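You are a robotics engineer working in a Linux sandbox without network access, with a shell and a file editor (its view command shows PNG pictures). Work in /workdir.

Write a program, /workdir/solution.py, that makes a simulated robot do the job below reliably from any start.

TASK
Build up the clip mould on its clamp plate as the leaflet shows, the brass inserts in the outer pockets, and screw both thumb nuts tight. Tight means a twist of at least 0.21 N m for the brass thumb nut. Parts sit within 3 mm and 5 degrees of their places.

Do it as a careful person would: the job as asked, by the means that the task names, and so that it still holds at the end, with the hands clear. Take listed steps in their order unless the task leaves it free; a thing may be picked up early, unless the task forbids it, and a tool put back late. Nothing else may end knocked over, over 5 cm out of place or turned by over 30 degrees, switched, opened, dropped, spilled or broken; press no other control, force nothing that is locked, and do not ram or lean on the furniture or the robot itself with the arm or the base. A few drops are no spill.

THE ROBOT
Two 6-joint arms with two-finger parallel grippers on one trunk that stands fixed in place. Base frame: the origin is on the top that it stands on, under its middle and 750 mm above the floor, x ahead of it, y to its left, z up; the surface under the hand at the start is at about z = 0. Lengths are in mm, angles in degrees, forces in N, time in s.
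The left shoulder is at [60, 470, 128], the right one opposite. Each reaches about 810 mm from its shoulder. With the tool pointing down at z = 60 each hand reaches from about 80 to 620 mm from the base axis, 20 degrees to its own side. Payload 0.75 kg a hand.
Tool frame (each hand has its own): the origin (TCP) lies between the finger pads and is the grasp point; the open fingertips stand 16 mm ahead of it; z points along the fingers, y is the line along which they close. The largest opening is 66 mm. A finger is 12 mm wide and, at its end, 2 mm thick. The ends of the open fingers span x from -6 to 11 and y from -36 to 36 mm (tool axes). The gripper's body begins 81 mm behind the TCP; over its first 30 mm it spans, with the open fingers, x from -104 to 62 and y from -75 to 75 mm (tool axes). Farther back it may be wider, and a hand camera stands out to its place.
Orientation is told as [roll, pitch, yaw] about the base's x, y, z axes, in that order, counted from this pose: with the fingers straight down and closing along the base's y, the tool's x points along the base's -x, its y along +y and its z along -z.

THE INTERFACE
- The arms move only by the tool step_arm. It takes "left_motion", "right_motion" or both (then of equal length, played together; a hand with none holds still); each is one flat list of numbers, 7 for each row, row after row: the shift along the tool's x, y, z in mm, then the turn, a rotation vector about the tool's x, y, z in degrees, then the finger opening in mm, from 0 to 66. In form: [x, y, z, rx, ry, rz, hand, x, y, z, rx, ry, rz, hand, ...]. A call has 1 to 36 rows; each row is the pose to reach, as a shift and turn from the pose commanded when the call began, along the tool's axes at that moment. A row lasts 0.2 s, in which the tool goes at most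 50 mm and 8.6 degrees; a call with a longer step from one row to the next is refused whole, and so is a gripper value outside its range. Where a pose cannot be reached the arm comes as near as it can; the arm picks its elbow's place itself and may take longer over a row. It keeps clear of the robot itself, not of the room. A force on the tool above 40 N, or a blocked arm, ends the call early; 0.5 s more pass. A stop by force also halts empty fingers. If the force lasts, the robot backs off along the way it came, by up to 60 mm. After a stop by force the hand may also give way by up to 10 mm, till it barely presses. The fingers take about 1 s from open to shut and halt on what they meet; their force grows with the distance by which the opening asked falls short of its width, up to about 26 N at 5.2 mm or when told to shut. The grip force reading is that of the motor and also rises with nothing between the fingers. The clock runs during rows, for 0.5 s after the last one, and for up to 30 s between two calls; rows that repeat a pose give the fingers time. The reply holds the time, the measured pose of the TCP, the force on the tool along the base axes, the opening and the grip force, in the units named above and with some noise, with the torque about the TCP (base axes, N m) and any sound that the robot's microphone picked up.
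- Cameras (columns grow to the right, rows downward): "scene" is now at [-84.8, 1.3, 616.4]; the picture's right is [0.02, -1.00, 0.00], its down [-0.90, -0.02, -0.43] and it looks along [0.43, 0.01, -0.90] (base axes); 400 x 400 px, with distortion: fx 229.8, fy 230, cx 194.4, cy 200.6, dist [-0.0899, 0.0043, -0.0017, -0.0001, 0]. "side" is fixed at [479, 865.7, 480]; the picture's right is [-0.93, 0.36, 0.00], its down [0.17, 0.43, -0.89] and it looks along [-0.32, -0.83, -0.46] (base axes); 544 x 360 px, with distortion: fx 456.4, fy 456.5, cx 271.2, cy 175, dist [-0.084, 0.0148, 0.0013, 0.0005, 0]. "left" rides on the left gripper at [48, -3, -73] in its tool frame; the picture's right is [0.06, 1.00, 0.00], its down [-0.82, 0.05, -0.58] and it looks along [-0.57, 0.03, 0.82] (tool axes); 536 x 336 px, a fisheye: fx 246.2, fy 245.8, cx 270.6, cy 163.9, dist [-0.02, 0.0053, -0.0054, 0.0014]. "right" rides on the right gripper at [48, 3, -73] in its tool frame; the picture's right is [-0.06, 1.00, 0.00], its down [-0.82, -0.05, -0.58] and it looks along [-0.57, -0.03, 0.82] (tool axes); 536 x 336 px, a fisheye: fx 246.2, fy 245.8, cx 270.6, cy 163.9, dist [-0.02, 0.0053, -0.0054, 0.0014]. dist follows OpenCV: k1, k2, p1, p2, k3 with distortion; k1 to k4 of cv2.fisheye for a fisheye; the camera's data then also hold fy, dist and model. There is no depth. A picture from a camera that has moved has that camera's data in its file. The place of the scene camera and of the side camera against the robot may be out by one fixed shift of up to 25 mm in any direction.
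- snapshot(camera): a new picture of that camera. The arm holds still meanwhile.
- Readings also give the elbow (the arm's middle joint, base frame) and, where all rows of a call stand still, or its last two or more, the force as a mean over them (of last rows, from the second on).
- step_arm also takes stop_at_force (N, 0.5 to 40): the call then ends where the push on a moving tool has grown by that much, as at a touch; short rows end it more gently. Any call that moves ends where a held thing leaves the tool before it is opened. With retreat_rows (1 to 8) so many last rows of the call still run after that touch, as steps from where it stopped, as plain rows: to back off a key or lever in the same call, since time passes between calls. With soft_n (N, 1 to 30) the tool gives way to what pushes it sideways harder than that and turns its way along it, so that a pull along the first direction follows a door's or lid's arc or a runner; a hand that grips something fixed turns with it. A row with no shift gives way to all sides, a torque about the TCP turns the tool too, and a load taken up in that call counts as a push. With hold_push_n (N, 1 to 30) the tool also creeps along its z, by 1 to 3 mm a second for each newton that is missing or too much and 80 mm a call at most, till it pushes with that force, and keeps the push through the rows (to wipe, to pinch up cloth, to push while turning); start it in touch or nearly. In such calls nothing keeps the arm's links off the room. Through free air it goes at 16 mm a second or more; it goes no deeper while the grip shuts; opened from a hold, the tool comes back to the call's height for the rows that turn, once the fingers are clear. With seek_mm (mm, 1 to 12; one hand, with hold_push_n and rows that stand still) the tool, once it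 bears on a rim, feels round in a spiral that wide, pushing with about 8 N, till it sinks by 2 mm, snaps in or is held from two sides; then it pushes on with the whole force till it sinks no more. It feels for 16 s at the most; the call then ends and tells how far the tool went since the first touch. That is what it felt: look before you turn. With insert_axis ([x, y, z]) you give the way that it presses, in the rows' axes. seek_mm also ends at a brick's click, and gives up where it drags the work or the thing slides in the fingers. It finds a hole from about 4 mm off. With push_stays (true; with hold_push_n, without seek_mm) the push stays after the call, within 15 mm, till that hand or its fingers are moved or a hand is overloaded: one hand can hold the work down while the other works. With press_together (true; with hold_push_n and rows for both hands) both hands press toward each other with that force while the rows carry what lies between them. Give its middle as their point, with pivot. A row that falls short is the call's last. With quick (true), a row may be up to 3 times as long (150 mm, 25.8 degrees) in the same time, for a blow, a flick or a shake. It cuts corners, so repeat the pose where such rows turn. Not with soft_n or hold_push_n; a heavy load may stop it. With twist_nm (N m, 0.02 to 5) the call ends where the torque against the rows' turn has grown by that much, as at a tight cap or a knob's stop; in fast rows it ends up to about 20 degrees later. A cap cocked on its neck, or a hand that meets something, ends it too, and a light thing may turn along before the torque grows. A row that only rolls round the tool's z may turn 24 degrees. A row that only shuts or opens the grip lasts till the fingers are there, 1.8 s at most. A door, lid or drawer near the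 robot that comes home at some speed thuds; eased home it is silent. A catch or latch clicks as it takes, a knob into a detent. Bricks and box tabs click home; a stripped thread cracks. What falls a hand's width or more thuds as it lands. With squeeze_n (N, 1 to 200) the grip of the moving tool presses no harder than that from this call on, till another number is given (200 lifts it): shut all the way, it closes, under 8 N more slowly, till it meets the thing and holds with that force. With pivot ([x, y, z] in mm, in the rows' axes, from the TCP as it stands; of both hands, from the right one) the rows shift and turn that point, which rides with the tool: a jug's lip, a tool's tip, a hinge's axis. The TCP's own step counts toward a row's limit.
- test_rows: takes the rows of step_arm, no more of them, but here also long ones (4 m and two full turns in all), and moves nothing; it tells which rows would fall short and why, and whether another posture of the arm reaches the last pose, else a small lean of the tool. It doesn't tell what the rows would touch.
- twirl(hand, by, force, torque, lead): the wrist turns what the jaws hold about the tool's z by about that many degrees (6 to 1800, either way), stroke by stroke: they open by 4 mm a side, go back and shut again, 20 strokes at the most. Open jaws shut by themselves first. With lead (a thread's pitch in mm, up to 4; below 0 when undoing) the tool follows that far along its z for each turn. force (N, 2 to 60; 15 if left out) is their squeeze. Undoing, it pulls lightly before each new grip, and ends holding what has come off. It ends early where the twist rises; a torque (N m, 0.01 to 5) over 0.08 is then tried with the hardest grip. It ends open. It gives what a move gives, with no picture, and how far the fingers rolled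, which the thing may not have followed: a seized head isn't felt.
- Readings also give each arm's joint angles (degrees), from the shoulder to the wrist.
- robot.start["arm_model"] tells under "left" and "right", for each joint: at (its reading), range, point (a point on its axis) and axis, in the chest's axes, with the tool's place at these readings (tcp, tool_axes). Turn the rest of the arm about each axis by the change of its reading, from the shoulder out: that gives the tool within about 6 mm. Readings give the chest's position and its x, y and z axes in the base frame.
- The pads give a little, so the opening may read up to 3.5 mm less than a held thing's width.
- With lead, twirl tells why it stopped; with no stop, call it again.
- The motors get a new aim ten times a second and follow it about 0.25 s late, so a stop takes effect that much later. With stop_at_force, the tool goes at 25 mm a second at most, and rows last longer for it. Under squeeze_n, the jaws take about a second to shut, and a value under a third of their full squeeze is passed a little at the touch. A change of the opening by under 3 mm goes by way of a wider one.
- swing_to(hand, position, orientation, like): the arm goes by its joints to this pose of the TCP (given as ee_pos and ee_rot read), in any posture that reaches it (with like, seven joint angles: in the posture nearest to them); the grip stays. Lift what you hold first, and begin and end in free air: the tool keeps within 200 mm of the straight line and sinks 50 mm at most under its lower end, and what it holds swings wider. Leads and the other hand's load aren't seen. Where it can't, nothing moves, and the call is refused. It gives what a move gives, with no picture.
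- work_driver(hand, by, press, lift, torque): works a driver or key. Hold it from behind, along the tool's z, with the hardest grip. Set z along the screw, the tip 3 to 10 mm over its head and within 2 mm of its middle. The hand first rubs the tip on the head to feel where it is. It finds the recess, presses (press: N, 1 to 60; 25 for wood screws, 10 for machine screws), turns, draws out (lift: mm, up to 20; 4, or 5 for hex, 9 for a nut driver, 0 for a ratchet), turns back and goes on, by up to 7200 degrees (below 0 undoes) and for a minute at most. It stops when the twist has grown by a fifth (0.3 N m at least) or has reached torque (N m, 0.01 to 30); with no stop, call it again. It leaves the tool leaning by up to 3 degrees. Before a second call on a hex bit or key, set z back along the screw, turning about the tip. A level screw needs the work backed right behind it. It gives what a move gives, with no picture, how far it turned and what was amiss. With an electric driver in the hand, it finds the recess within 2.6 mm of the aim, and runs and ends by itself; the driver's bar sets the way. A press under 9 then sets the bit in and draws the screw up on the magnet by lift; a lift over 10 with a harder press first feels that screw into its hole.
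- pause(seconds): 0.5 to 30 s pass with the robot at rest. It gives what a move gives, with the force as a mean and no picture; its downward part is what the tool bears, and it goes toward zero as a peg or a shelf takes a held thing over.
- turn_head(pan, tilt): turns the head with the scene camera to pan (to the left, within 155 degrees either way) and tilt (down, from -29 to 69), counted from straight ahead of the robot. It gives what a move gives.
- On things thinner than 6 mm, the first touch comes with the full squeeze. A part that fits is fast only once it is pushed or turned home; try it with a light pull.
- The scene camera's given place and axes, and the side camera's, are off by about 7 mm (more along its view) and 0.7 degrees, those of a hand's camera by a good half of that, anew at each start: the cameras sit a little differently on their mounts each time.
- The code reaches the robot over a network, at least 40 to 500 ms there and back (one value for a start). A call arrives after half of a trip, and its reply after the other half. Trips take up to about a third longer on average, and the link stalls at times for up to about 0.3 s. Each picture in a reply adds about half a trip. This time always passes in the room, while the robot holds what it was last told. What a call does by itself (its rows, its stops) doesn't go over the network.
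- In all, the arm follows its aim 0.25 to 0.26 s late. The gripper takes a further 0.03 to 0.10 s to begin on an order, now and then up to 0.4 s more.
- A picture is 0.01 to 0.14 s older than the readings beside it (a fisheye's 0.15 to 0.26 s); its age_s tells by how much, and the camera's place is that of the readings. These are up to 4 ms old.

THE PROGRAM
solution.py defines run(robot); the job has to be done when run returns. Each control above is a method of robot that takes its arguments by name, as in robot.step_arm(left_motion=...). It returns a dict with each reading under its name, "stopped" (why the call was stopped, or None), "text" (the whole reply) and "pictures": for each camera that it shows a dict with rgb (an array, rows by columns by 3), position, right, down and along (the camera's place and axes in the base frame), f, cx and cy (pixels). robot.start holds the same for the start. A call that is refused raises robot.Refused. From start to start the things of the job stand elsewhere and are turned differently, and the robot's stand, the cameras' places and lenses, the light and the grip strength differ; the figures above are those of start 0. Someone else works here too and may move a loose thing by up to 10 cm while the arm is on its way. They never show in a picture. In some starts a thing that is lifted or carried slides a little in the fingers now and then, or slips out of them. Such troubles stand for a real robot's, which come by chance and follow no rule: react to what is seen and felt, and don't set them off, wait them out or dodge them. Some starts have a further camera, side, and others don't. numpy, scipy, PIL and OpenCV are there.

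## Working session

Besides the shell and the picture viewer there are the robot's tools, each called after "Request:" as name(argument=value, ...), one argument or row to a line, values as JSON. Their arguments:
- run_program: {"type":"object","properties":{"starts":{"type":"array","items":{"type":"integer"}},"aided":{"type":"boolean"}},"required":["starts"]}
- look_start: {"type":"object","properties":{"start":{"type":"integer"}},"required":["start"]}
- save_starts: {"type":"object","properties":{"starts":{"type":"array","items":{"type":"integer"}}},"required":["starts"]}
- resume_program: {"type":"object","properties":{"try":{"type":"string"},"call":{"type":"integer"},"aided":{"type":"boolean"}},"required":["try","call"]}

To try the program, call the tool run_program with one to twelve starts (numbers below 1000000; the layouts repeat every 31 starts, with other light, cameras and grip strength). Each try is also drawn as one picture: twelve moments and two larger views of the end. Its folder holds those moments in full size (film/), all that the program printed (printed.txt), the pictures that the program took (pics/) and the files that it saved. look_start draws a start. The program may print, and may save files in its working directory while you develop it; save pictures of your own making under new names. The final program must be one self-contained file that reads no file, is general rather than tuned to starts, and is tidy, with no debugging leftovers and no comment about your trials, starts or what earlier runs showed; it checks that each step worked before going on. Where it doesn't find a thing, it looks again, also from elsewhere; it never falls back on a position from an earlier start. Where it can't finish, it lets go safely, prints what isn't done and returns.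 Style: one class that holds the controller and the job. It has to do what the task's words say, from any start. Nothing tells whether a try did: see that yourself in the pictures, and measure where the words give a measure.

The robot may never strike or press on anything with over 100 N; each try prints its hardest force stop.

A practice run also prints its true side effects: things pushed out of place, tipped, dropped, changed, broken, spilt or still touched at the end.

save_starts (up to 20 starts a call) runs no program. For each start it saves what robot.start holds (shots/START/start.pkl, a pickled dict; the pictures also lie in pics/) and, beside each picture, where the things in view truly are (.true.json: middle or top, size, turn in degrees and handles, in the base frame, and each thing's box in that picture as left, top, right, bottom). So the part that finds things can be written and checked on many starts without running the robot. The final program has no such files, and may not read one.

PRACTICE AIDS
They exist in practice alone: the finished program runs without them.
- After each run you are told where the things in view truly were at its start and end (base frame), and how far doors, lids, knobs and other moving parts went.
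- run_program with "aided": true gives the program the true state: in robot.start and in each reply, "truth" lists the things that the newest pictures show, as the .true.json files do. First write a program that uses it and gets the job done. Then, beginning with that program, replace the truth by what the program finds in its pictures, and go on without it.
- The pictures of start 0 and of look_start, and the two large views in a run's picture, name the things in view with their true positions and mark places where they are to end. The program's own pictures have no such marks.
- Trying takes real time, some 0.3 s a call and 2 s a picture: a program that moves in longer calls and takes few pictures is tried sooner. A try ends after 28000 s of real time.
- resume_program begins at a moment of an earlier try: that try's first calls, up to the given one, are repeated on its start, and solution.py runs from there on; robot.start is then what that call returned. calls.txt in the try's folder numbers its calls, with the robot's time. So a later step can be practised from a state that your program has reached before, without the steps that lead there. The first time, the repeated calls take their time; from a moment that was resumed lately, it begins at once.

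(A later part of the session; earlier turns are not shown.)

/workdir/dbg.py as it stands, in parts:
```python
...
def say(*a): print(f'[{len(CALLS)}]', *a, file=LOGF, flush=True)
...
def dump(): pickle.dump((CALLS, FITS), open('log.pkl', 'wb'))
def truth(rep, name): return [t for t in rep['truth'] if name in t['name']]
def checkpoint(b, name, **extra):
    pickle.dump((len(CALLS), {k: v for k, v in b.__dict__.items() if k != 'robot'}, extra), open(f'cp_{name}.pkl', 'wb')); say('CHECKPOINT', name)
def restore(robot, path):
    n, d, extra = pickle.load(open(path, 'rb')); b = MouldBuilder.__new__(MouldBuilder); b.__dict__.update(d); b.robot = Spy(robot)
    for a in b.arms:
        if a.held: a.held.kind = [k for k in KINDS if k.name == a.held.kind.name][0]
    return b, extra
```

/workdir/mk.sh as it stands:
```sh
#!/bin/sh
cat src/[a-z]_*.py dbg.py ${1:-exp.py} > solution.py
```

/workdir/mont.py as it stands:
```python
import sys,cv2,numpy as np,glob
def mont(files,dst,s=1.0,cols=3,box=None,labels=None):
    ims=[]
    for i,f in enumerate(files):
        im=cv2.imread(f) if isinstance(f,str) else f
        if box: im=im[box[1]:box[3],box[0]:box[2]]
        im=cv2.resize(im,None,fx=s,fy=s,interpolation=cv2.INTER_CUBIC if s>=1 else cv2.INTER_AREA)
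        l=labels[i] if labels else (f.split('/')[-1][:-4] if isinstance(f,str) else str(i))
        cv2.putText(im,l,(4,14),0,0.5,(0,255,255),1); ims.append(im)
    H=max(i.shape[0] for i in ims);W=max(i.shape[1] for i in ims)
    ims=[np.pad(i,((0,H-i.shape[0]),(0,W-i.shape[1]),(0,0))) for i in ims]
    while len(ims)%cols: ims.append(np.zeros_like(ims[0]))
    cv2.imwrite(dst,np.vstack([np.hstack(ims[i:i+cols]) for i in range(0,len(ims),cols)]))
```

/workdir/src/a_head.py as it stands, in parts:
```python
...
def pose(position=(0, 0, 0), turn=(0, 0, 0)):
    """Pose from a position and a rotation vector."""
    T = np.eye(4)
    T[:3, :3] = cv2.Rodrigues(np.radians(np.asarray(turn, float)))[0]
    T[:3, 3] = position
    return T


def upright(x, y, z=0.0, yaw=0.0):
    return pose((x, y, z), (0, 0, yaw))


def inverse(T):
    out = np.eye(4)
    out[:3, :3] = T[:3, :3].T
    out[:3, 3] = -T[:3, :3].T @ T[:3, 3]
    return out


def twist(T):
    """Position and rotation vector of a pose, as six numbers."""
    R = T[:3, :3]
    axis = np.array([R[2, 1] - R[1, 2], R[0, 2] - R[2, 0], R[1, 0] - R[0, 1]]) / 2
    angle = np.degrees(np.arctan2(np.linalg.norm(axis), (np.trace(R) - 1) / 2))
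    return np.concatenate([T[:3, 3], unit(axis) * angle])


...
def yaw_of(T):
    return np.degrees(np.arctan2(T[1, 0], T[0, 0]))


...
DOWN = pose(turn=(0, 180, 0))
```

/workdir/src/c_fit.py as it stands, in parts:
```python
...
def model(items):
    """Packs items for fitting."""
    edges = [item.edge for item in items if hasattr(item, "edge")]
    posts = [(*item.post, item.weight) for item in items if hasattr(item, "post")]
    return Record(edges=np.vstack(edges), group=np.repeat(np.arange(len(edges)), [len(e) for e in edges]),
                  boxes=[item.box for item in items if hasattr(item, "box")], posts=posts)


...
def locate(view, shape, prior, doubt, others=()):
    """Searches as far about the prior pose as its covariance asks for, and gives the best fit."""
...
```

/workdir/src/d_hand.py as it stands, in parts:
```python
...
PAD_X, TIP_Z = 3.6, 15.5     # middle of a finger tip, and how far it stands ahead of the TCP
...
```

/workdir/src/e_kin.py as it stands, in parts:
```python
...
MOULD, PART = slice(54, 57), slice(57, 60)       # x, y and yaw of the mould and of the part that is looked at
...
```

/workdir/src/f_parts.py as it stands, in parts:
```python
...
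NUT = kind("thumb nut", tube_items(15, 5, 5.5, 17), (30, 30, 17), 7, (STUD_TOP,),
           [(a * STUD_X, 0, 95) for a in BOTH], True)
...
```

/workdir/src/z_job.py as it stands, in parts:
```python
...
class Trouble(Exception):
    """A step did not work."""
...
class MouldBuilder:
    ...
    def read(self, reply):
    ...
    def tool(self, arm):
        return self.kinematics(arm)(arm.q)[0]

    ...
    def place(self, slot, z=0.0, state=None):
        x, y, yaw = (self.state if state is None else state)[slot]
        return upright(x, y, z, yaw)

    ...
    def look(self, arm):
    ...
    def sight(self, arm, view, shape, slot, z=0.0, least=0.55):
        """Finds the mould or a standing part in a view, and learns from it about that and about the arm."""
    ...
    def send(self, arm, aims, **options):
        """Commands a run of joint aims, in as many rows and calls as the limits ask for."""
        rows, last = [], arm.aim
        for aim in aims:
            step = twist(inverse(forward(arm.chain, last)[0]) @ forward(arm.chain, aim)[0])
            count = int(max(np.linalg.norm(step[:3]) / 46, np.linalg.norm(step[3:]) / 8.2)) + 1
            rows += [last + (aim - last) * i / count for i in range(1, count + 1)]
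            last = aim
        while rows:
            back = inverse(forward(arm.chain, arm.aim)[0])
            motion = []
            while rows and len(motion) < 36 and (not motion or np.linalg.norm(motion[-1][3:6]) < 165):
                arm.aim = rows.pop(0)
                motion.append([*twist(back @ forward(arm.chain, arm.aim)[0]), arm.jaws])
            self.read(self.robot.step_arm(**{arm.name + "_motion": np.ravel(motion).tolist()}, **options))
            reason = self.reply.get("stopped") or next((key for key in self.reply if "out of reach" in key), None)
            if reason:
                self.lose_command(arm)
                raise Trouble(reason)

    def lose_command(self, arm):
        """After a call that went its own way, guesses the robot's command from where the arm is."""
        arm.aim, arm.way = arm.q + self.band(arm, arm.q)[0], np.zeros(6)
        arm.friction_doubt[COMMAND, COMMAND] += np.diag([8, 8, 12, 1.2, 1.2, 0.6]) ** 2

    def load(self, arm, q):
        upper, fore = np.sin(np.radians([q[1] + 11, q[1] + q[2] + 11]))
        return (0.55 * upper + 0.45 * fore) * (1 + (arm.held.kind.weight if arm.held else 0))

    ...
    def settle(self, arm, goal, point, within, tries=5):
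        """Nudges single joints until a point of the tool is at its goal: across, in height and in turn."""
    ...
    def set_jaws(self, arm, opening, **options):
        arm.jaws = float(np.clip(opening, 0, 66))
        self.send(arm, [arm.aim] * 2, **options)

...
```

```bash
cd /workdir; grep -v "  fit" runs/015_start0/dbg.txt; python ov.py 015 all 2 160,60,400,260 3
```

```text
[6] gripping at [ 0.22  0.16 -0.82 -0.21  0.03 -0.03]
[9] open 27.0 held [-2.98  0.05 -0.51  0.15  0.58  0.04]
[11] seen [ 0.01  0.66 29.4  -0.05  0.92 -0.24]
[13] seen [ 0.46 -0.25 22.31  0.07  0.26 -0.13]
[13] settled [ 0.46 -0.25 22.31  0.07  0.26 -0.13]
[13] CHECKPOINT hover
[15] seen [ 0.06  0.06 11.76  0.01 -0.18 -0.07]
[17] seen [ 0.31  0.47  9.4   0.19  0.12 -0.06]
[17] CHECKPOINT on
[18] clock: 776.5
left_ee_pos: [253.6, 420.2, 261.0]
left_ee_rot: [1.7, -2.0, 0.2]
left_force: [0.0, -1.0, -0.1]
left_mean force: [0.23, -0.3, -0.04]
left_ft_torque: [0.01, 0.0, 0.0]
left_opening: 37.0
left_grip_force: 0.1
left_joint angles: [16.6, -30.7, 0.0, 112.2, -2.2, 97.0, 16.6]
left_elbow: [-38.0, 499.0, 416.0]
right_ee_pos: [266.0, -67.1, 128.0]
right_ee_rot: [-2.7, 0.5, -85.7]
right_force: [-0.9, -1.2, 0.2]
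right_mean force: [-0.18, -0.09, 1.0]
right_ft_torque: [0.1, 0.0, -0.03]
right_opening: 65.9
right_grip_force: 0.1
right_joint angles: [61.8, 20.8, 0.0, 80.8, 2.6, 79.4, 147.0]
right_elbow: [137.1, -327.1, 387.0]
chest position: [0.0, -0.1, 128.0]
chest axes: [[1.0, 0.0, 0.0], [0.0, 1.0, 0.0], [0.0, 0.0, 1.0]]
head pan, tilt: [1.0, 64.7]
fingers rolled: 362.0
strokes: 5
[18] [  -2.88   -0.28    7.82    1.61    2.83 -174.27] [ 61.8   20.75  80.79   2.6   79.43 146.98] 65.9
[20] STOPPED twirl the grip shut on nothing
[20] joint angles: [16.6, -30.8, 0.0, 112.2, -2.2, 97.0, 16.6]
left_elbow: [-38.0, 499.0, 416.0]
right_ee_pos: [265.5, -66.6, 137.6]
right_ee_rot: [-1.9, 2.7, -28.5]
right_force: [-3.0, -4.4, -2.0]
right_mean force: [-3.01, -5.49, -2.12]
right_ft_torque: [0.16, -0.12, 0.0]
right_opening: 0.0
right_grip_force: 0.1
right_joint angles: [61.8, 21.1, 0.0, 78.4, 2.8, 82.4, 89.8]
right_elbow: [136.9, -326.1, 387.0]
chest position: [0.0, -0.1, 128.0]
chest axes: [[1.0, 0.0, 0.0], [0.0, 1.0, 0.0], [0.0, 0.0, 1.0]]
head pan, tilt: [1.0, 64.7]
fingers rolled: 181.0
strokes: 4
stopped: the grip shut on nothing
[20] [  -0.78   -2.34   17.33    1.72    3.62 -117.03] [61.8  21.08 78.41  2.79 82.41 89.8 ] 0.0
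[22] STOPPED twirl the jaws are shut, and hold nothing
[22] s: [16.6, -30.8, 0.0, 112.2, -2.2, 97.0, 16.6]
left_elbow: [-38.0, 499.0, 416.0]
right_ee_pos: [265.6, -66.4, 137.8]
right_ee_rot: [-1.9, 2.7, -28.5]
right_force: [-2.8, -4.3, -2.0]
right_mean force: [-2.49, -4.44, -1.73]
right_ft_torque: [0.07, -0.11, -0.04]
right_opening: 0.0
right_grip_force: 0.1
right_joint angles: [61.8, 21.1, 0.0, 78.3, 2.8, 82.4, 89.8]
right_elbow: [137.1, -326.0, 385.9]
chest position: [0.0, -0.1, 128.0]
chest axes: [[1.0, 0.0, 0.0], [0.0, 1.0, 0.0], [0.0, 0.0, 1.0]]
head pan, tilt: [1.0, 64.7]
fingers rolled: 0.0
strokes: 0
stopped: the jaws are shut, and hold nothing
[22] [  -0.54   -2.47   17.54    1.77    3.62 -117.03] [61.8  21.1  78.34  2.79 82.43 89.8 ] 0.0
[23] CHECKPOINT tw
```

View /workdir/v/a.png

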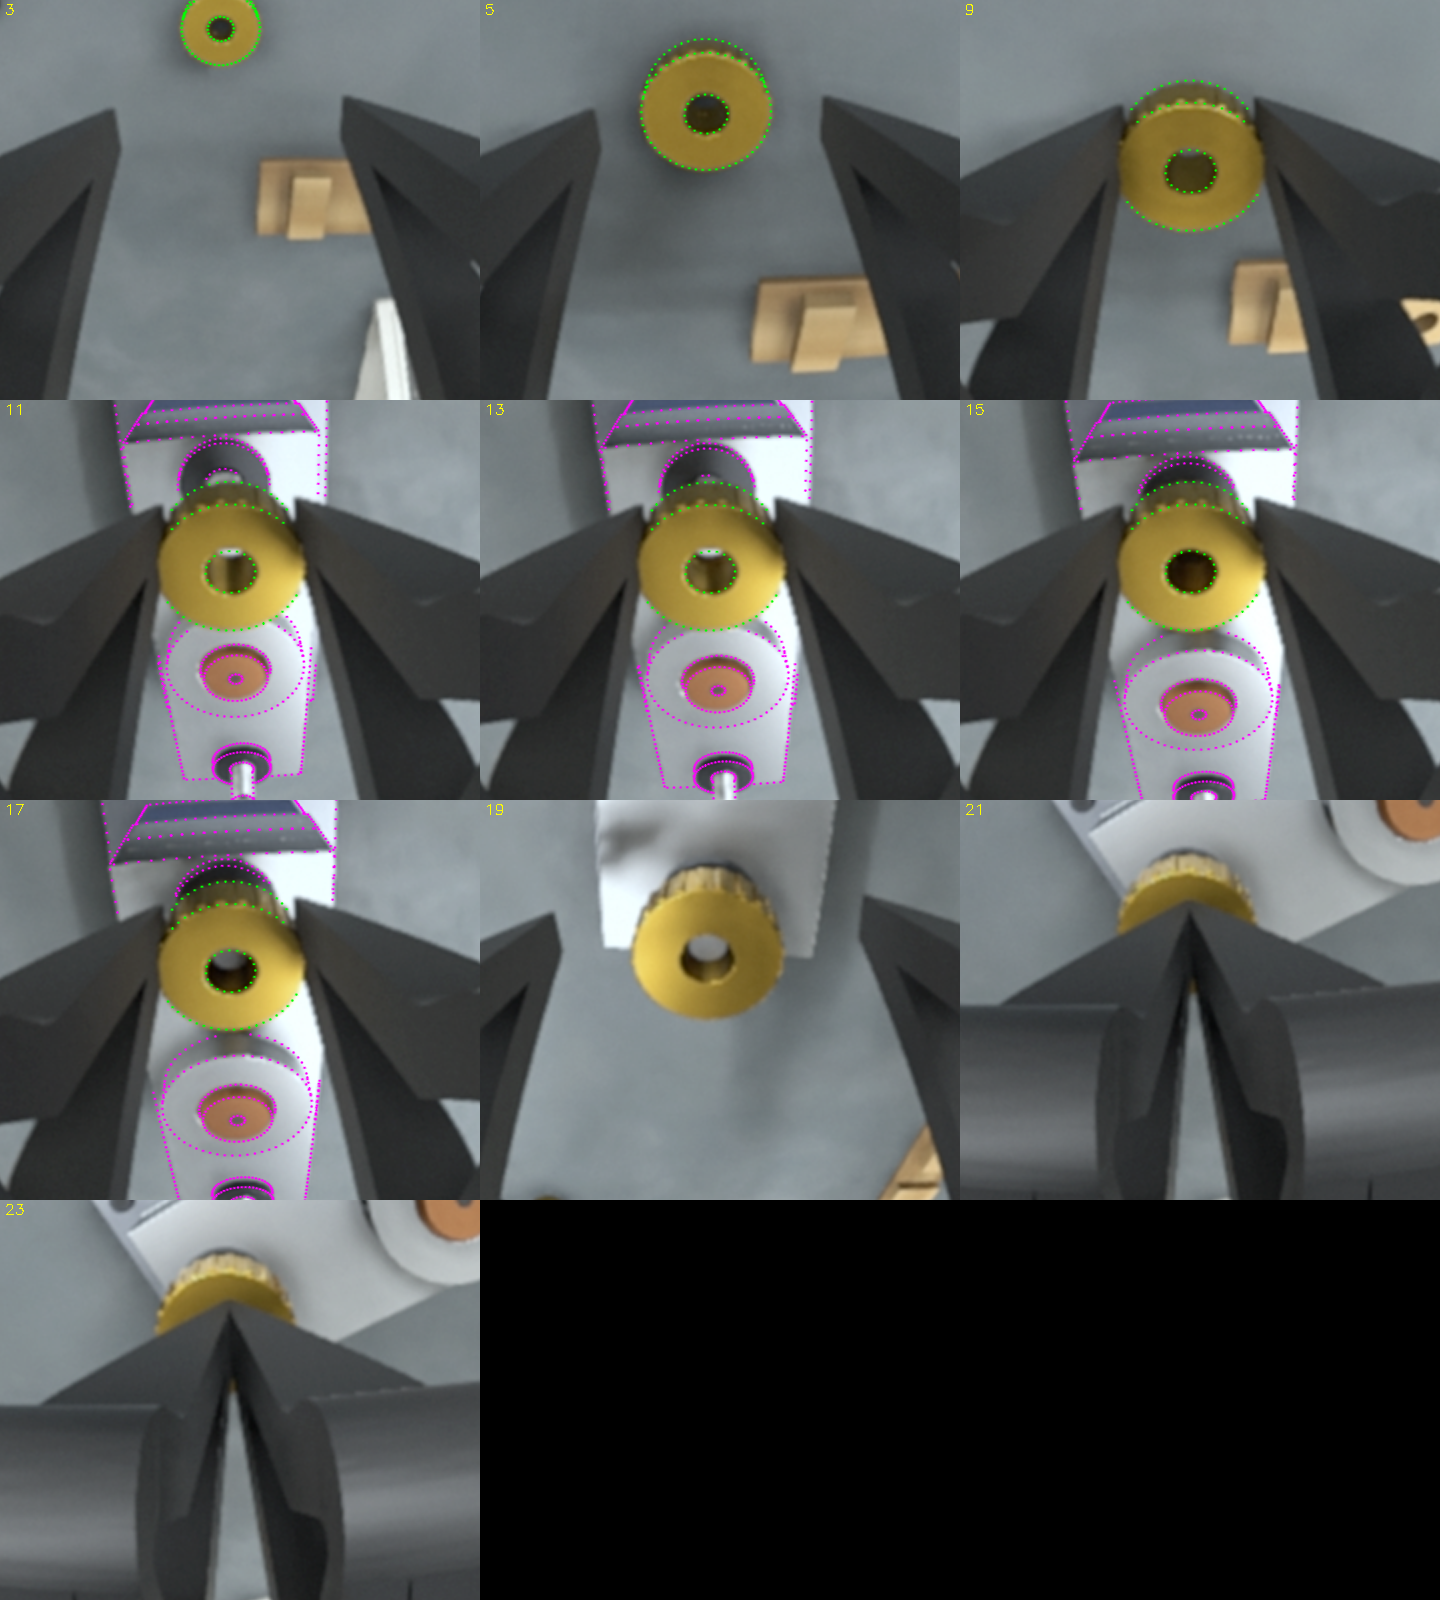

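```bash
cd /workdir; python - <<'E'
s=open('src/z_job.py').read()
s=s.replace('''            self.read(self.robot.step_arm(**{arm.name + "_motion": np.ravel(motion).tolist()}, **options))
            reason = self.reply.get("stopped") or next((key for key in self.reply if "out of reach" in key), None)
            if reason:
                self.lose_command(arm)
                raise Trouble(reason)
''','''            self.play_rows(arm, motion, **options)

    def play_rows(self, arm, motion, **options):
        self.read(self.robot.step_arm(**{arm.name + "_motion": np.ravel(motion).tolist()}, **options))
        reason = self.reply.get("stopped") or next((key for key in self.reply if "out of reach" in key), None)
        if reason:
            self.lose_command(arm)
            raise Trouble(reason)

    def roll(self, arm, by, pace=20.0):
        """Rolls the wrist alone, clockwise as seen from above, and gives the torque that it then bears."""
        count = int(abs(by) / pace) + 1
        arm.aim = arm.aim + (np.arange(6) == 5) * by * -arm.side
        self.play_rows(arm, [(0, 0, 0, 0, 0, by * min(i / count, 1), arm.jaws) for i in range(1, count + 3)])
        return self.reply[arm.name + "_ft_torque"][2]
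''')
open('src/z_job.py','w').write(s)
E
cat > exp2.py <<'E'
def run(robot):
    b,e=restore(robot,'/workdir/runs/015_start0/cp_on.pkl');L,R=b.arms;arm=R
    def st(tag): say(tag,'z %.1f'%b.tool(arm)[2,3],'xy',(b.tool(arm)@(0,0,10,1))[:2]-(b.place(MOULD)@(-66,0,0,1))[:2],'roll %.1f lag %.2f'%(arm.q[5],arm.aim[5]-arm.q[5]),'open',arm.opening,b.reply['right_grip_force'],'F',np.array(b.reply['right_force']),'M',b.reply['right_ft_torque'])
    def nut():
        v=b.look(arm);b.sight(arm,v,model(b.built),MOULD)
        r=locate(v,NUT.shape,inverse(v.T)@b.place(MOULD)@pose((-66,0,100)),(.5,.5,4,1,1,.01));T=inverse(b.place(MOULD))@v.T@r.T;say('nut',twist(T),r.share);return T[2,3]
    try:
        st('start');b.set_jaws(arm,0,squeeze_n=10);st('light')
        for i in range(7):
            m=b.roll(arm,160-arm.q[5]);st('turned')
            b.set_jaws(arm,38);z=nut()
            b.roll(arm,-160-arm.q[5]);st('back');z=nut()
            T=b.tool(arm);goal=upright(*(b.place(MOULD)@(-66,0,0,1))[:2],z+7+TIP_Z,yaw_of(T)+180)@DOWN
            b.settle(arm,goal,(0,0,10),(1,2.5,1),3);st('settled')
            if abs(m)>0.12: break
            b.set_jaws(arm,0);st('shut')
        checkpoint(b,'seated')
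        b.set_jaws(arm,0,squeeze_n=200);st('hard')
        for i in range(25):
            m=b.roll(arm,3);st('step')
            if abs(m)>0.45: break
        b.roll(arm,-(arm.aim[5]-arm.q[5]));st('relaxed');b.set_jaws(arm,38);nut()
    except Trouble as t: print('trouble',t)
    finally: dump()
E
./mk.sh exp2.py
```

```text
(no output)
```

Request:
resume_program(
  try="015_start0",
  call=426,
)

```text
start 0: the program ran to its end; ended at 829 s after 83 calls; force stops 0; side effects: none; picture: runs/016_start0/film.png
truly, at the start (base frame, mm): blue spacer block middle [246.0, 312.0, 17.0], turned 83.0 degrees; yellow return spring middle [374.0, 81.0, 12.0], turned 87.0 degrees; thick black washer middle [442.0, -217.0, 16.0], turned -94.0 degrees; blue spacer block middle [117.0, 246.0, 17.0], turned 73.0 degrees; yellow return spring middle [192.0, 393.0, 12.0], turned -96.0 degrees; thick black washer middle [436.0, -320.0, 16.0], turned -94.0 degrees; red ejector plate middle [129.0, 45.0, 29.0], turned 103.0 degrees; pocketed core plate middle [368.0, 326.0, 9.0], turned -86.0 degrees; brass core insert middle [181.0, -133.0, 8.0], turned -84.0 degrees; black core insert middle [308.0, -179.0, 8.0], turned -106.0 degrees; black core insert middle [266.0, -273.0, 8.0], turned -105.0 degrees; brass core insert middle [290.0, -225.0, 8.0], turned -70.0 degrees; cavity cover plate middle [402.0, -75.0, 11.0], turned -166.0 degrees; copper sprue bush middle [108.0, -202.0, 12.0], turned -5.0 degrees; steel locating ring middle [450.0, -414.0, 5.0], turned 18.0 degrees; brass thumb nut middle [344.0, -357.0, 9.0], turned -36.0 degrees
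truly, at the end (base frame, mm): blue spacer block middle [265.0, 66.0, 33.0], turned 90.0 degrees; yellow return spring middle [285.0, -1.0, 38.0], turned 88.0 degrees; thick black washer middle [265.0, -67.0, 93.0], turned 0.0 degrees; blue spacer block middle [265.0, -66.0, 33.0], turned 90.0 degrees; thick black washer middle [265.0, 67.0, 93.0], turned -180.0 degrees; red ejector plate middle [265.0, 0.0, 45.0], turned 90.0 degrees; pocketed core plate middle [265.0, 0.0, 59.0], turned -90.0 degrees; cavity cover plate middle [265.0, 0.0, 79.0], turned -90.0 degrees; copper sprue bush middle [266.0, -1.0, 91.0], turned 85.0 degrees; steel locating ring middle [266.0, 0.0, 95.0], turned 106.0 degrees; brass thumb nut middle [265.0, -66.0, 104.0], turned 79.0 degrees; brass thumb nut middle [151.0, -363.0, 9.0], turned 46.0 degrees; wooden bush holder middle [439.0, -268.0, 9.0], turned -94.0 degrees; leaflet middle [605.0, -61.0, 133.0], turned -89.0 degrees; large clip base middle [284.0, -477.0, 21.0], turned 2.0 degrees
```

```bash
cd /workdir; grep -v "  fit" runs/016_start0/dbg.txt
```

```text
[0] start z 127.4 xy [-0.41 -3.17] roll -26.9 lag 0.08 open 27.0 26.2 F [-3.1 -6.5  5.4] M [0.02, -0.05, -0.02]
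[1] light z 127.3 xy [-0.5  -3.33] roll -26.9 lag 0.11 open 27.3 11.1 F [-4.  -6.1  6.3] M [0.07, -0.06, -0.02]
[2] turned z 126.5 xy [-0.17  1.86] roll 159.9 lag 0.21 open 27.3 11.2 F [ 0.8  2.6 -1.9] M [0.36, -0.17, 0.03]
[4] nut [-65.94   0.3  103.17   0.02   0.17  -0.  ] 0.8158160703672449
[5] back z 124.9 xy [-0.25 -2.96] roll -159.5 lag -0.39 open 38.3 0.1 F [-2.4 -5.6 -1.2] M [0.15, -0.03, -0.02]
[6] nut [-65.71   0.22 103.58   0.19   0.28  -0.  ] 0.6740075383324171
[8] settled z 125.8 xy [-0.06 -0.08] roll -158.9 lag 0.21 open 38.3 0.0 F [-3.3 -8.5 -1.8] M [-0.09, 0.13, 0.03]
[9] shut z 126.0 xy [-0.08  0.29] roll -158.7 lag 0.01 open 27.5 9.1 F [ -4.9 -10.1  -0.4] M [0.2, -0.03, -0.01]
[10] turned z 124.8 xy [-0.04  0.78] roll 159.4 lag 0.60 open 27.3 9.3 F [-4.2 -8.4  0. ] M [0.08, -0.13, 0.06]
[12] nut [-65.82   0.28 101.8   -0.21   0.42   0.  ] 0.8409150184549273
[13] back z 126.0 xy [0.2 2.8] roll -159.1 lag -0.28 open 38.3 0.2 F [-0.1  0.1  2.1] M [-0.21, 0.09, 0.02]
[14] nut [-65.7    0.46 101.81  -0.74  -0.22  -0.  ] 0.7345802590255763
[15] settled z 125.4 xy [-0.78  0.43] roll -159.3 lag -0.10 open 38.3 0.2 F [-2.1 -3.7  0.1] M [0.17, -0.06, -0.01]
[16] shut z 125.4 xy [-0.71  0.11] roll -159.5 lag 0.11 open 27.5 9.2 F [-4.8 -5.8 -0.7] M [0.21, -0.18, -0.05]
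[17] turned z 124.4 xy [-0.32  0.42] roll 159.8 lag 0.30 open 27.3 8.8 F [0.2 1.2 2.9] M [0.01, 0.02, 0.04]
[19] nut [-65.7    0.43 100.47  -0.04   0.47  -0.  ] 0.862807221854365
[20] back z 123.6 xy [-0.18 -1.02] roll -159.5 lag -0.27 open 38.3 0.0 F [-1.3 -3.6 -2.3] M [0.16, -0.05, 0.0]
[21] nut [-65.57   0.26 100.76   0.12   0.37  -0.  ] 0.7468014940811737
[21] settled z 123.7 xy [-0.15 -0.99] roll -159.5 lag -0.27 open 38.3 0.0 F [-1.3 -3.6 -2.3] M [0.16, -0.05, 0.0]
[22] shut z 123.6 xy [-1.21 -0.34] roll -159.8 lag -0.02 open 27.5 8.4 F [0.2 2.9 3.3] M [-0.15, 0.18, -0.03]
[23] turned z 123.0 xy [-0.53 -0.21] roll 159.7 lag 0.27 open 27.3 8.5 F [1.7 5.9 5.8] M [-0.13, 0.04, 0.07]
[25] nut [-65.81   0.44  99.2   -0.37   0.07   0.  ] 0.8291585015322872
[26] back z 122.8 xy [ 0.05 -1.42] roll -159.5 lag -0.23 open 38.3 0.1 F [-1.3 -1.8 -0.9] M [0.17, -0.15, 0.01]
[27] nut [-65.54   0.31  99.47   0.15   0.5   -0.  ] 0.7874216074649093
[28] settled z 123.0 xy [ 0.22 -0.46] roll -159.8 lag 0.08 open 38.3 0.0 F [ 0.4 -2.2  1.1] M [-0.14, 0.13, -0.03]
[29] shut z 122.8 xy [0.33 1.  ] roll -159.7 lag -0.04 open 27.8 9.6 F [-1.1 -3.1 -0.1] M [0.17, -0.04, 0.04]
[30] turned z 121.9 xy [-0.16  1.34] roll 159.8 lag 0.15 open 27.3 8.7 F [ 0.4 -0.2  2.3] M [-0.11, 0.1, 0.05]
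[32] nut [-65.66   0.41  97.72  -0.38   0.44  -0.  ] 0.7960056311746551
[33] back z 122.0 xy [-0.15  1.65] roll -159.6 lag -0.26 open 38.3 0.1 F [0.5 2.3 0.7] M [-0.14, 0.12, -0.03]
[34] nut [-65.54   0.34  97.9   -0.06   0.2   -0.  ] 0.8006881033870457
[35] settled z 120.3 xy [-0.52  0.18] roll -159.6 lag -0.27 open 38.3 0.0 F [2.3 4.1 2.6] M [-0.03, 0.09, -0.03]
[36] shut z 119.3 xy [-1.32 -0.23] roll -159.7 lag -0.14 open 27.8 9.3 F [2.3 7.  5.7] M [-0.17, 0.04, -0.03]
[37] turned z 118.7 xy [-0.63 -0.32] roll 159.5 lag 0.36 open 27.3 8.8 F [ 0.9  2.3 -0.5] M [0.18, 0.02, 0.06]
[39] nut [-65.79   0.41  96.47  -0.34  -0.07  -0.  ] 0.8087764379298394
[40] back z 118.7 xy [ 0.2 -2.3] roll -159.5 lag -0.32 open 38.3 0.1 F [3.3 5.2 2.9] M [-0.18, 0.05, 0.0]
[41] nut [-65.58   0.39  96.73   0.05   0.13  -0.  ] 0.7501002283262446
[44] settled z 118.3 xy [0.28 1.02] roll -159.2 lag -0.04 open 38.3 0.1 F [3.8 4.  0.9] M [0.01, 0.0, 0.03]
[45] shut z 118.4 xy [-1.06 -0.23] roll -159.0 lag -0.24 open 27.8 9.0 F [-0.8 -3.   0.8] M [0.21, -0.08, -0.01]
[46] turned z 117.9 xy [-0.41 -0.38] roll 159.1 lag 0.65 open 27.5 8.1 F [-0.4 -1.5 -0.7] M [0.03, -0.18, 0.05]
[48] nut [-65.75   0.46  95.29  -0.23   0.42  -0.  ] 0.845948486901756
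[49] back z 117.9 xy [-1.42 -0.06] roll -159.5 lag -0.33 open 38.6 0.1 F [-1.  -2.6 -1. ] M [0.18, -0.06, -0.04]
[50] nut [-65.65   0.43  95.22  -0.77  -0.69   0.  ] 0.7870685373180006
[53] settled z 118.1 xy [0.91 0.44] roll -159.7 lag -0.09 open 38.6 0.0 F [2.8 3.7 0.8] M [0.15, -0.09, -0.02]
[54] shut z 118.1 xy [-0.03  0.55] roll -159.6 lag -0.19 open 27.5 9.2 F [1.9 4.7 0. ] M [-0.1, 0.02, -0.01]
[54] CHECKPOINT seated
[55] hard z 118.1 xy [0.   0.61] roll -159.6 lag -0.19 open 27.3 25.4 F [0.9 1.3 0. ] M [0.04, -0.11, 0.01]
[56] step z 118.1 xy [-0.03  0.57] roll -157.0 lag 0.24 open 27.3 24.8 F [3.2 4.9 0.7] M [-0.11, 0.04, 0.07]
[57] step z 118.1 xy [-0.    0.48] roll -154.2 lag 0.41 open 27.3 25.0 F [ 1.   1.3 -0.1] M [0.02, -0.1, 0.04]
[58] step z 118.1 xy [-0.03  0.48] roll -151.1 lag 0.34 open 27.0 25.9 F [ 0.8 -0.1  0.4] M [0.11, 0.02, 0.04]
[59] step z 118.1 xy [-0.01  0.49] roll -148.2 lag 0.41 open 27.0 25.0 F [ 1.6  1.  -0.3] M [0.12, 0.07, 0.04]
[60] step z 118.0 xy [-0.02  0.46] roll -145.1 lag 0.31 open 27.0 25.2 F [1.5 2.1 0.6] M [0.09, 0.05, 0.07]
[61] step z 118.0 xy [-0.02  0.47] roll -142.1 lag 0.31 open 27.0 24.9 F [ 1.5  0.2 -0.2] M [0.12, 0.02, 0.03]
[62] step z 118.0 xy [-0.01  0.46] roll -139.1 lag 0.31 open 27.0 25.0 F [1.  0.8 0. ] M [0.17, 0.03, 0.04]
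[63] step z 118.0 xy [-0.05  0.33] roll -136.1 lag 0.31 open 27.0 25.2 F [1.6 0.3 0. ] M [0.16, 0.02, 0.07]
[64] step z 118.0 xy [-0.05  0.35] roll -133.1 lag 0.34 open 27.0 25.4 F [ 1.7  1.5 -0.2] M [0.17, 0.07, 0.05]
[65] step z 118.0 xy [-0.04  0.33] roll -130.2 lag 0.41 open 27.0 25.0 F [1.6 2.4 0.7] M [0.03, 0.14, 0.04]
[66] step z 118.0 xy [-0.04  0.36] roll -127.1 lag 0.34 open 27.0 24.4 F [0.6 1.1 0. ] M [0.2, 0.06, 0.05]
[67] step z 118.0 xy [-0.06  0.33] roll -123.9 lag 0.14 open 27.0 24.7 F [3.  3.9 0.9] M [0.07, 0.16, 0.03]
[68] step z 118.0 xy [-0.04  0.26] roll -121.2 lag 0.41 open 27.0 24.6 F [1.2 1.3 0.6] M [0.16, 0.05, 0.05]
[69] step z 117.9 xy [-0.04  0.24] roll -117.9 lag 0.11 open 27.0 25.1 F [0.7 0.9 0.1] M [0.17, -0.03, 0.06]
[70] step z 117.9 xy [-0.12  0.26] roll -115.1 lag 0.31 open 27.0 25.2 F [ 1.6  1.2 -0.3] M [0.21, 0.03, 0.06]
[71] step z 117.9 xy [-0.13  0.24] roll -112.2 lag 0.41 open 27.0 25.2 F [1.7 1.7 0.1] M [0.17, 0.01, 0.05]
[72] step z 117.9 xy [-0.12  0.26] roll -109.0 lag 0.21 open 27.0 25.1 F [4.  3.5 0.3] M [0.09, 0.12, 0.06]
[73] step z 117.9 xy [-0.14  0.25] roll -106.0 lag 0.23 open 27.0 24.9 F [1.3 1.7 0.1] M [0.19, 0.02, 0.02]
[74] step z 117.9 xy [-0.12  0.26] roll -103.1 lag 0.31 open 27.0 25.1 F [ 1.3  0.9 -0.7] M [0.24, 0.0, 0.05]
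[75] step z 117.9 xy [-0.14  0.17] roll -100.1 lag 0.34 open 27.0 25.0 F [0.8 0.3 0.1] M [0.25, -0.04, 0.05]
[76] step z 117.9 xy [-0.1   0.17] roll -97.1 lag 0.33 open 27.0 25.3 F [ 0.7  0.7 -0.3] M [0.2, -0.05, 0.04]
[77] step z 117.9 xy [-0.09  0.14] roll -94.2 lag 0.40 open 27.0 25.0 F [ 0.7  1.6 -0.6] M [0.22, -0.01, 0.0]
[78] step z 117.8 xy [-0.1   0.16] roll -91.0 lag 0.23 open 27.0 25.3 F [ 1.4  0.8 -0.2] M [0.21, -0.05, 0.03]
[79] step z 117.8 xy [-0.2   0.15] roll -88.1 lag 0.33 open 27.0 25.8 F [3.6 6.6 1.4] M [0.03, 0.05, 0.07]
[80] step z 117.8 xy [-0.17  0.15] roll -85.0 lag 0.19 open 27.0 25.5 F [ 2.1  2.5 -0.1] M [0.16, 0.07, 0.05]
[81] relaxed z 117.8 xy [-0.18  0.16] roll -84.9 lag -0.07 open 27.0 25.0 F [3.4 3.  0.3] M [0.08, 0.01, 0.0]
[83] nut [-65.9   -0.21  95.83   0.17   0.23  -0.  ] 0.7086512809857682
```

```bash
cd /workdir; python - <<'E'
s=open('exp2.py').read()
s=s.replace("015_start0/cp_on","016_start0/cp_seated")
a=s.index("    try:");b=s.index("    except")
s=s[:a]+'''    try:
        for i in range(14):
            m=b.roll(arm,20);st('light')
            if abs(m)>0.1: break
        for i in range(3): m=b.roll(arm,10);st('light')
        b.set_jaws(arm,0,squeeze_n=200);st('hard')
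        for i in range(25):
            m=b.roll(arm,3);st('step')
            if abs(m)>0.5: break
        b.roll(arm,-(arm.aim[5]-arm.q[5]));st('relaxed');b.set_jaws(arm,38);nut()
        b.set_jaws(arm,0)
        for i in range(14): m=b.roll(arm,-1.5);st('undo')
        b.set_jaws(arm,38)
'''+s[b:]
s=s.replace("'xy',(b.tool(arm)@(0,0,10,1))[:2]-(b.place(MOULD)@(-66,0,0,1))[:2],","")
open('exp2.py','w').write(s)
E
./mk.sh exp2.py
```

```text
(no output)
```

Request:
resume_program(
  try="016_start0",
  call=480,
)

```text
start 0: the program ran to its end; ended at 851 s after 45 calls; force stops 0; side effects: none; picture: runs/017_start0/film.png
truly, at the start (base frame, mm): blue spacer block middle [246.0, 312.0, 17.0], turned 83.0 degrees; yellow return spring middle [374.0, 81.0, 12.0], turned 87.0 degrees; thick black washer middle [442.0, -217.0, 16.0], turned -94.0 degrees; blue spacer block middle [117.0, 246.0, 17.0], turned 73.0 degrees; yellow return spring middle [192.0, 393.0, 12.0], turned -96.0 degrees; thick black washer middle [436.0, -320.0, 16.0], turned -94.0 degrees; red ejector plate middle [129.0, 45.0, 29.0], turned 103.0 degrees; pocketed core plate middle [368.0, 326.0, 9.0], turned -86.0 degrees; brass core insert middle [181.0, -133.0, 8.0], turned -84.0 degrees; black core insert middle [308.0, -179.0, 8.0], turned -106.0 degrees; black core insert middle [266.0, -273.0, 8.0], turned -105.0 degrees; brass core insert middle [290.0, -225.0, 8.0], turned -70.0 degrees; cavity cover plate middle [402.0, -75.0, 11.0], turned -166.0 degrees; copper sprue bush middle [108.0, -202.0, 12.0], turned -5.0 degrees; steel locating ring middle [450.0, -414.0, 5.0], turned 18.0 degrees; brass thumb nut middle [344.0, -357.0, 9.0], turned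 -36.0 degrees
truly, at the end (base frame, mm): blue spacer block middle [265.0, 66.0, 33.0], turned 90.0 degrees; yellow return spring middle [285.0, -1.0, 38.0], turned 88.0 degrees; thick black washer middle [265.0, -67.0, 92.0], turned 0.0 degrees; blue spacer block middle [265.0, -66.0, 33.0], turned 90.0 degrees; thick black washer middle [265.0, 67.0, 93.0], turned -180.0 degrees; red ejector plate middle [265.0, 0.0, 45.0], turned 90.0 degrees; pocketed core plate middle [265.0, 0.0, 59.0], turned -90.0 degrees; cavity cover plate middle [265.0, 0.0, 79.0], turned -90.0 degrees; copper sprue bush middle [266.0, -1.0, 91.0], turned 85.0 degrees; steel locating ring middle [266.0, 0.0, 95.0], turned 106.0 degrees; brass thumb nut middle [265.0, -66.0, 103.0], turned 50.0 degrees; brass thumb nut middle [151.0, -363.0, 9.0], turned 46.0 degrees; wooden bush holder middle [439.0, -268.0, 9.0], turned -94.0 degrees; leaflet middle [605.0, -61.0, 133.0], turned -89.0 degrees; large clip base middle [284.0, -477.0, 21.0], turned 2.0 degrees
```

```bash
cd /workdir; grep -v "  fit" runs/017_start0/dbg.txt | cut -c1-130
```

```text
[1] light z 118.2 roll -140.1 lag 0.31 open 27.3 9.0 F [1.4 1.5 0.5] M [0.01, 0.06, 0.07]
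[2] light z 117.9 roll -120.0 lag 0.23 open 27.3 9.0 F [2.  4.1 0.7] M [-0.17, 0.13, 0.06]
[3] light z 117.8 roll -100.0 lag 0.21 open 27.3 8.9 F [ 2.2  1.9 -0.1] M [0.03, 0.01, 0.07]
[4] light z 117.7 roll -80.2 lag 0.41 open 27.3 8.7 F [1.6 1.4 0.2] M [0.03, 0.05, 0.08]
[5] light z 117.7 roll -60.5 lag 0.72 open 27.5 9.4 F [2.2 2.  0.7] M [0.03, 0.14, 0.18]
[6] light z 117.7 roll -50.9 lag 1.09 open 28.1 11.1 F [ 0.5 -0.4 -1.3] M [0.15, -0.2, 0.22]
[7] light z 118.0 roll -40.4 lag 0.63 open 28.9 10.4 F [-0.5 -4.4  0.7] M [0.12, -0.25, 0.16]
[8] light z 117.6 roll -30.4 lag 0.63 open 28.4 10.0 F [ 0.3 -4.1  2.3] M [-0.18, 0.01, 0.18]
[9] hard z 117.6 roll -30.4 lag 0.62 open 28.1 24.8 F [-1.4 -2.2  2.8] M [-0.22, 0.0, 0.12]
[10] step z 117.6 roll -28.2 lag 1.42 open 28.1 25.1 F [-1.  -2.9  2.8] M [-0.23, -0.16, 0.32]
[11] step z 117.7 roll -25.5 lag 1.72 open 28.1 25.5 F [ 0.5 -2.3  3.5] M [-0.22, -0.14, 0.33]
[12] step z 117.6 roll -22.3 lag 1.49 open 27.8 24.6 F [-0.3 -3.8  4.9] M [-0.16, -0.2, 0.37]
[13] step z 117.5 roll -19.1 lag 1.34 open 27.3 23.1 F [-2.4 -8.3  3.2] M [0.08, 0.05, 0.28]
[14] step z 117.7 roll -16.1 lag 1.29 open 27.0 22.5 F [-1.7 -7.5  4.7] M [-0.08, 0.17, 0.27]
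[15] step z 117.7 roll -13.0 lag 1.22 open 26.7 22.0 F [ -5.6 -12.    1.6] M [0.04, -0.02, 0.23]
[16] step z 117.6 roll -10.4 lag 1.61 open 26.7 21.8 F [ -7.2 -15.2  -0.4] M [0.13, -0.14, 0.41]
[17] step z 117.6 roll -7.5 lag 1.71 open 26.7 21.7 F [ -6.6 -14.2   4.1] M [-0.14, -0.06, 0.44]
[18] step z 117.6 roll -3.2 lag 0.42 open 27.0 22.9 F [ -4.9 -11.3   1.5] M [-0.3, 0.1, 0.06]
[19] step z 117.6 roll -0.5 lag 0.70 open 27.0 22.5 F [-5.8 -9.6  1.4] M [-0.34, 0.05, 0.1]
[20] step z 117.7 roll 2.3 lag 0.91 open 27.0 21.9 F [-3.4 -6.8  3.5] M [-0.33, 0.17, 0.18]
[21] step z 117.6 roll 5.3 lag 0.90 open 27.3 23.2 F [-2.5 -7.1  0. ] M [-0.1, 0.17, 0.24]
[22] step z 117.6 roll 7.7 lag 1.50 open 27.5 23.9 F [-0.5 -3.5  3.9] M [-0.19, 0.23, 0.29]
[23] step z 117.9 roll 10.9 lag 1.33 open 27.8 23.7 F [-0.6 -3.8  3.2] M [-0.21, 0.19, 0.36]
[24] step z 117.7 roll 14.3 lag 0.94 open 27.3 23.3 F [-0.8 -1.5  5.3] M [-0.26, 0.21, 0.2]
[25] step z 117.7 roll 16.2 lag 2.01 open 27.3 23.2 F [-0.7 -1.3  5.8] M [-0.29, 0.17, 0.49]
[26] step z 117.7 roll 18.9 lag 2.30 open 27.3 23.2 F [-2.1 -4.5  3.2] M [-0.22, 0.23, 0.55]
[27] relaxed z 117.7 roll 19.1 lag -0.20 open 27.3 23.7 F [-3.9 -6.8  2. ] M [-0.21, -0.01, 0.01]
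[29] nut [-65.77   0.12  94.58  -0.44   0.28   0.  ] 0.8049200286767768
[31] undo z 117.3 roll 18.8 lag -1.36 open 27.3 26.5 F [ -6.3 -10.6  -0.2] M [0.06, -0.13, -0.27]
[32] undo z 117.4 roll 17.2 lag -1.28 open 27.0 26.3 F [-6.1 -9.9 -0.1] M [0.09, -0.09, -0.28]
[33] undo z 117.4 roll 15.6 lag -1.19 open 27.0 25.7 F [-6.2 -9.9 -0.3] M [0.03, -0.11, -0.3]
[34] undo z 117.4 roll 14.5 lag -1.59 open 26.7 25.6 F [ -5.5 -10.8   0. ] M [0.13, 0.21, -0.33]
[35] undo z 117.5 roll 12.8 lag -1.39 open 26.7 25.8 F [ -6.3 -10.3   1.7] M [0.12, 0.16, -0.34]
[36] undo z 117.4 roll 11.6 lag -1.69 open 26.7 26.5 F [-3.3 -4.2  9.3] M [-0.32, 0.21, -0.37]
[37] undo z 117.5 roll 9.6 lag -1.18 open 26.5 25.5 F [ -7.5 -13.    1.7] M [-0.1, -0.04, -0.32]
[38] undo z 117.4 roll 8.5 lag -1.58 open 26.5 26.2 F [-3.8 -8.1  5.3] M [-0.25, 0.19, -0.35]
[39] undo z 117.4 roll 6.9 lag -1.49 open 26.5 26.4 F [-4.8 -8.7  5.9] M [-0.23, 0.2, -0.4]
[40] undo z 117.4 roll 5.3 lag -1.38 open 26.5 26.1 F [ -6.7 -12.    3.6] M [-0.04, 0.21, -0.39]
[41] undo z 117.4 roll 4.0 lag -1.60 open 26.5 26.1 F [ -5.9 -12.4   3.9] M [-0.09, 0.25, -0.33]
[42] undo z 117.6 roll 2.3 lag -1.38 open 26.5 25.6 F [ -5.7 -12.4   2.2] M [-0.09, 0.21, -0.32]
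[43] undo z 117.6 roll 0.7 lag -1.27 open 26.5 26.1 F [-3.7 -7.7  5.2] M [-0.29, 0.33, -0.28]
[44] undo z 117.6 roll -0.7 lag -1.38 open 26.5 26.0 F [ -4.7 -10.7   3.6] M [-0.21, 0.39, -0.25]
```

```bash
cd /workdir; python - <<'E'
import pickle,glob
ks=set()
for r in glob.glob('runs/01[2-7]*/log.pkl'):
    for c in pickle.load(open(r,'rb'))[0]: ks|=set(c[2])
print(sorted(k for k in ks if not k.startswith(('left_','right_'))))
s=open('exp2.py').read()
a=s.index("    try:");b=s.index("    except")
s=s[:a]+'''    def yaw():
        r=b.robot.snapshot(camera='right');return [t['yaw'] for t in truth(r,'nut') if t['centre'][2]>50]
    try:
        b.set_jaws(arm,0,squeeze_n=200);b.roll(arm,75);st(f'hard {yaw()}')
        for i in range(22):
            m=b.roll(arm,3);st(f'step {yaw()}')
        b.roll(arm,-(arm.aim[5]-arm.q[5]));st(f'relaxed {yaw()}');b.set_jaws(arm,38);st(f'open {yaw()}')
        b.set_jaws(arm,0)
        for i in range(8): m=b.roll(arm,-2);st(f'undo {yaw()}')
        b.set_jaws(arm,38)
'''+s[b:]
open('exp2.py','w').write(s)
E
./mk.sh exp2.py
```

```text
['chest axes', 'chest position', 'clock', 'fingers rolled', 'head pan, tilt', 'left hand out of reach, approached as far as the arm can', "left joints allow a turn about the tool's z of", "right joints allow a turn about the tool's z of", 'stopped', 'strokes', 'taken', 'text']
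```

Request:
resume_program(
  try="016_start0",
  call=480,
  aided=true,
)

```text
start 0: the program ran to its end; ended at 844 s after 69 calls; force stops 0; side effects: none; picture: runs/018_start0/film.png
truly, at the start (base frame, mm): blue spacer block middle [246.0, 312.0, 17.0], turned 83.0 degrees; yellow return spring middle [374.0, 81.0, 12.0], turned 87.0 degrees; thick black washer middle [442.0, -217.0, 16.0], turned -94.0 degrees; blue spacer block middle [117.0, 246.0, 17.0], turned 73.0 degrees; yellow return spring middle [192.0, 393.0, 12.0], turned -96.0 degrees; thick black washer middle [436.0, -320.0, 16.0], turned -94.0 degrees; red ejector plate middle [129.0, 45.0, 29.0], turned 103.0 degrees; pocketed core plate middle [368.0, 326.0, 9.0], turned -86.0 degrees; brass core insert middle [181.0, -133.0, 8.0], turned -84.0 degrees; black core insert middle [308.0, -179.0, 8.0], turned -106.0 degrees; black core insert middle [266.0, -273.0, 8.0], turned -105.0 degrees; brass core insert middle [290.0, -225.0, 8.0], turned -70.0 degrees; cavity cover plate middle [402.0, -75.0, 11.0], turned -166.0 degrees; copper sprue bush middle [108.0, -202.0, 12.0], turned -5.0 degrees; steel locating ring middle [450.0, -414.0, 5.0], turned 18.0 degrees; brass thumb nut middle [344.0, -357.0, 9.0], turned -36.0 degrees
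truly, at the end (base frame, mm): blue spacer block middle [265.0, 66.0, 33.0], turned 90.0 degrees; yellow return spring middle [285.0, -1.0, 38.0], turned 88.0 degrees; thick black washer middle [265.0, -67.0, 92.0], turned -1.0 degrees; blue spacer block middle [265.0, -66.0, 33.0], turned 90.0 degrees; thick black washer middle [265.0, 67.0, 93.0], turned -180.0 degrees; red ejector plate middle [265.0, 0.0, 45.0], turned 90.0 degrees; pocketed core plate middle [265.0, 0.0, 59.0], turned -90.0 degrees; cavity cover plate middle [265.0, 0.0, 79.0], turned -90.0 degrees; copper sprue bush middle [266.0, -1.0, 91.0], turned 85.0 degrees; steel locating ring middle [266.0, 0.0, 95.0], turned 106.0 degrees; brass thumb nut middle [265.0, -66.0, 103.0], turned 41.0 degrees; brass thumb nut middle [151.0, -363.0, 9.0], turned 46.0 degrees; wooden bush holder middle [439.0, -268.0, 9.0], turned -94.0 degrees; leaflet middle [605.0, -61.0, 133.0], turned -89.0 degrees; large clip base middle [284.0, -477.0, 21.0], turned 2.0 degrees
```

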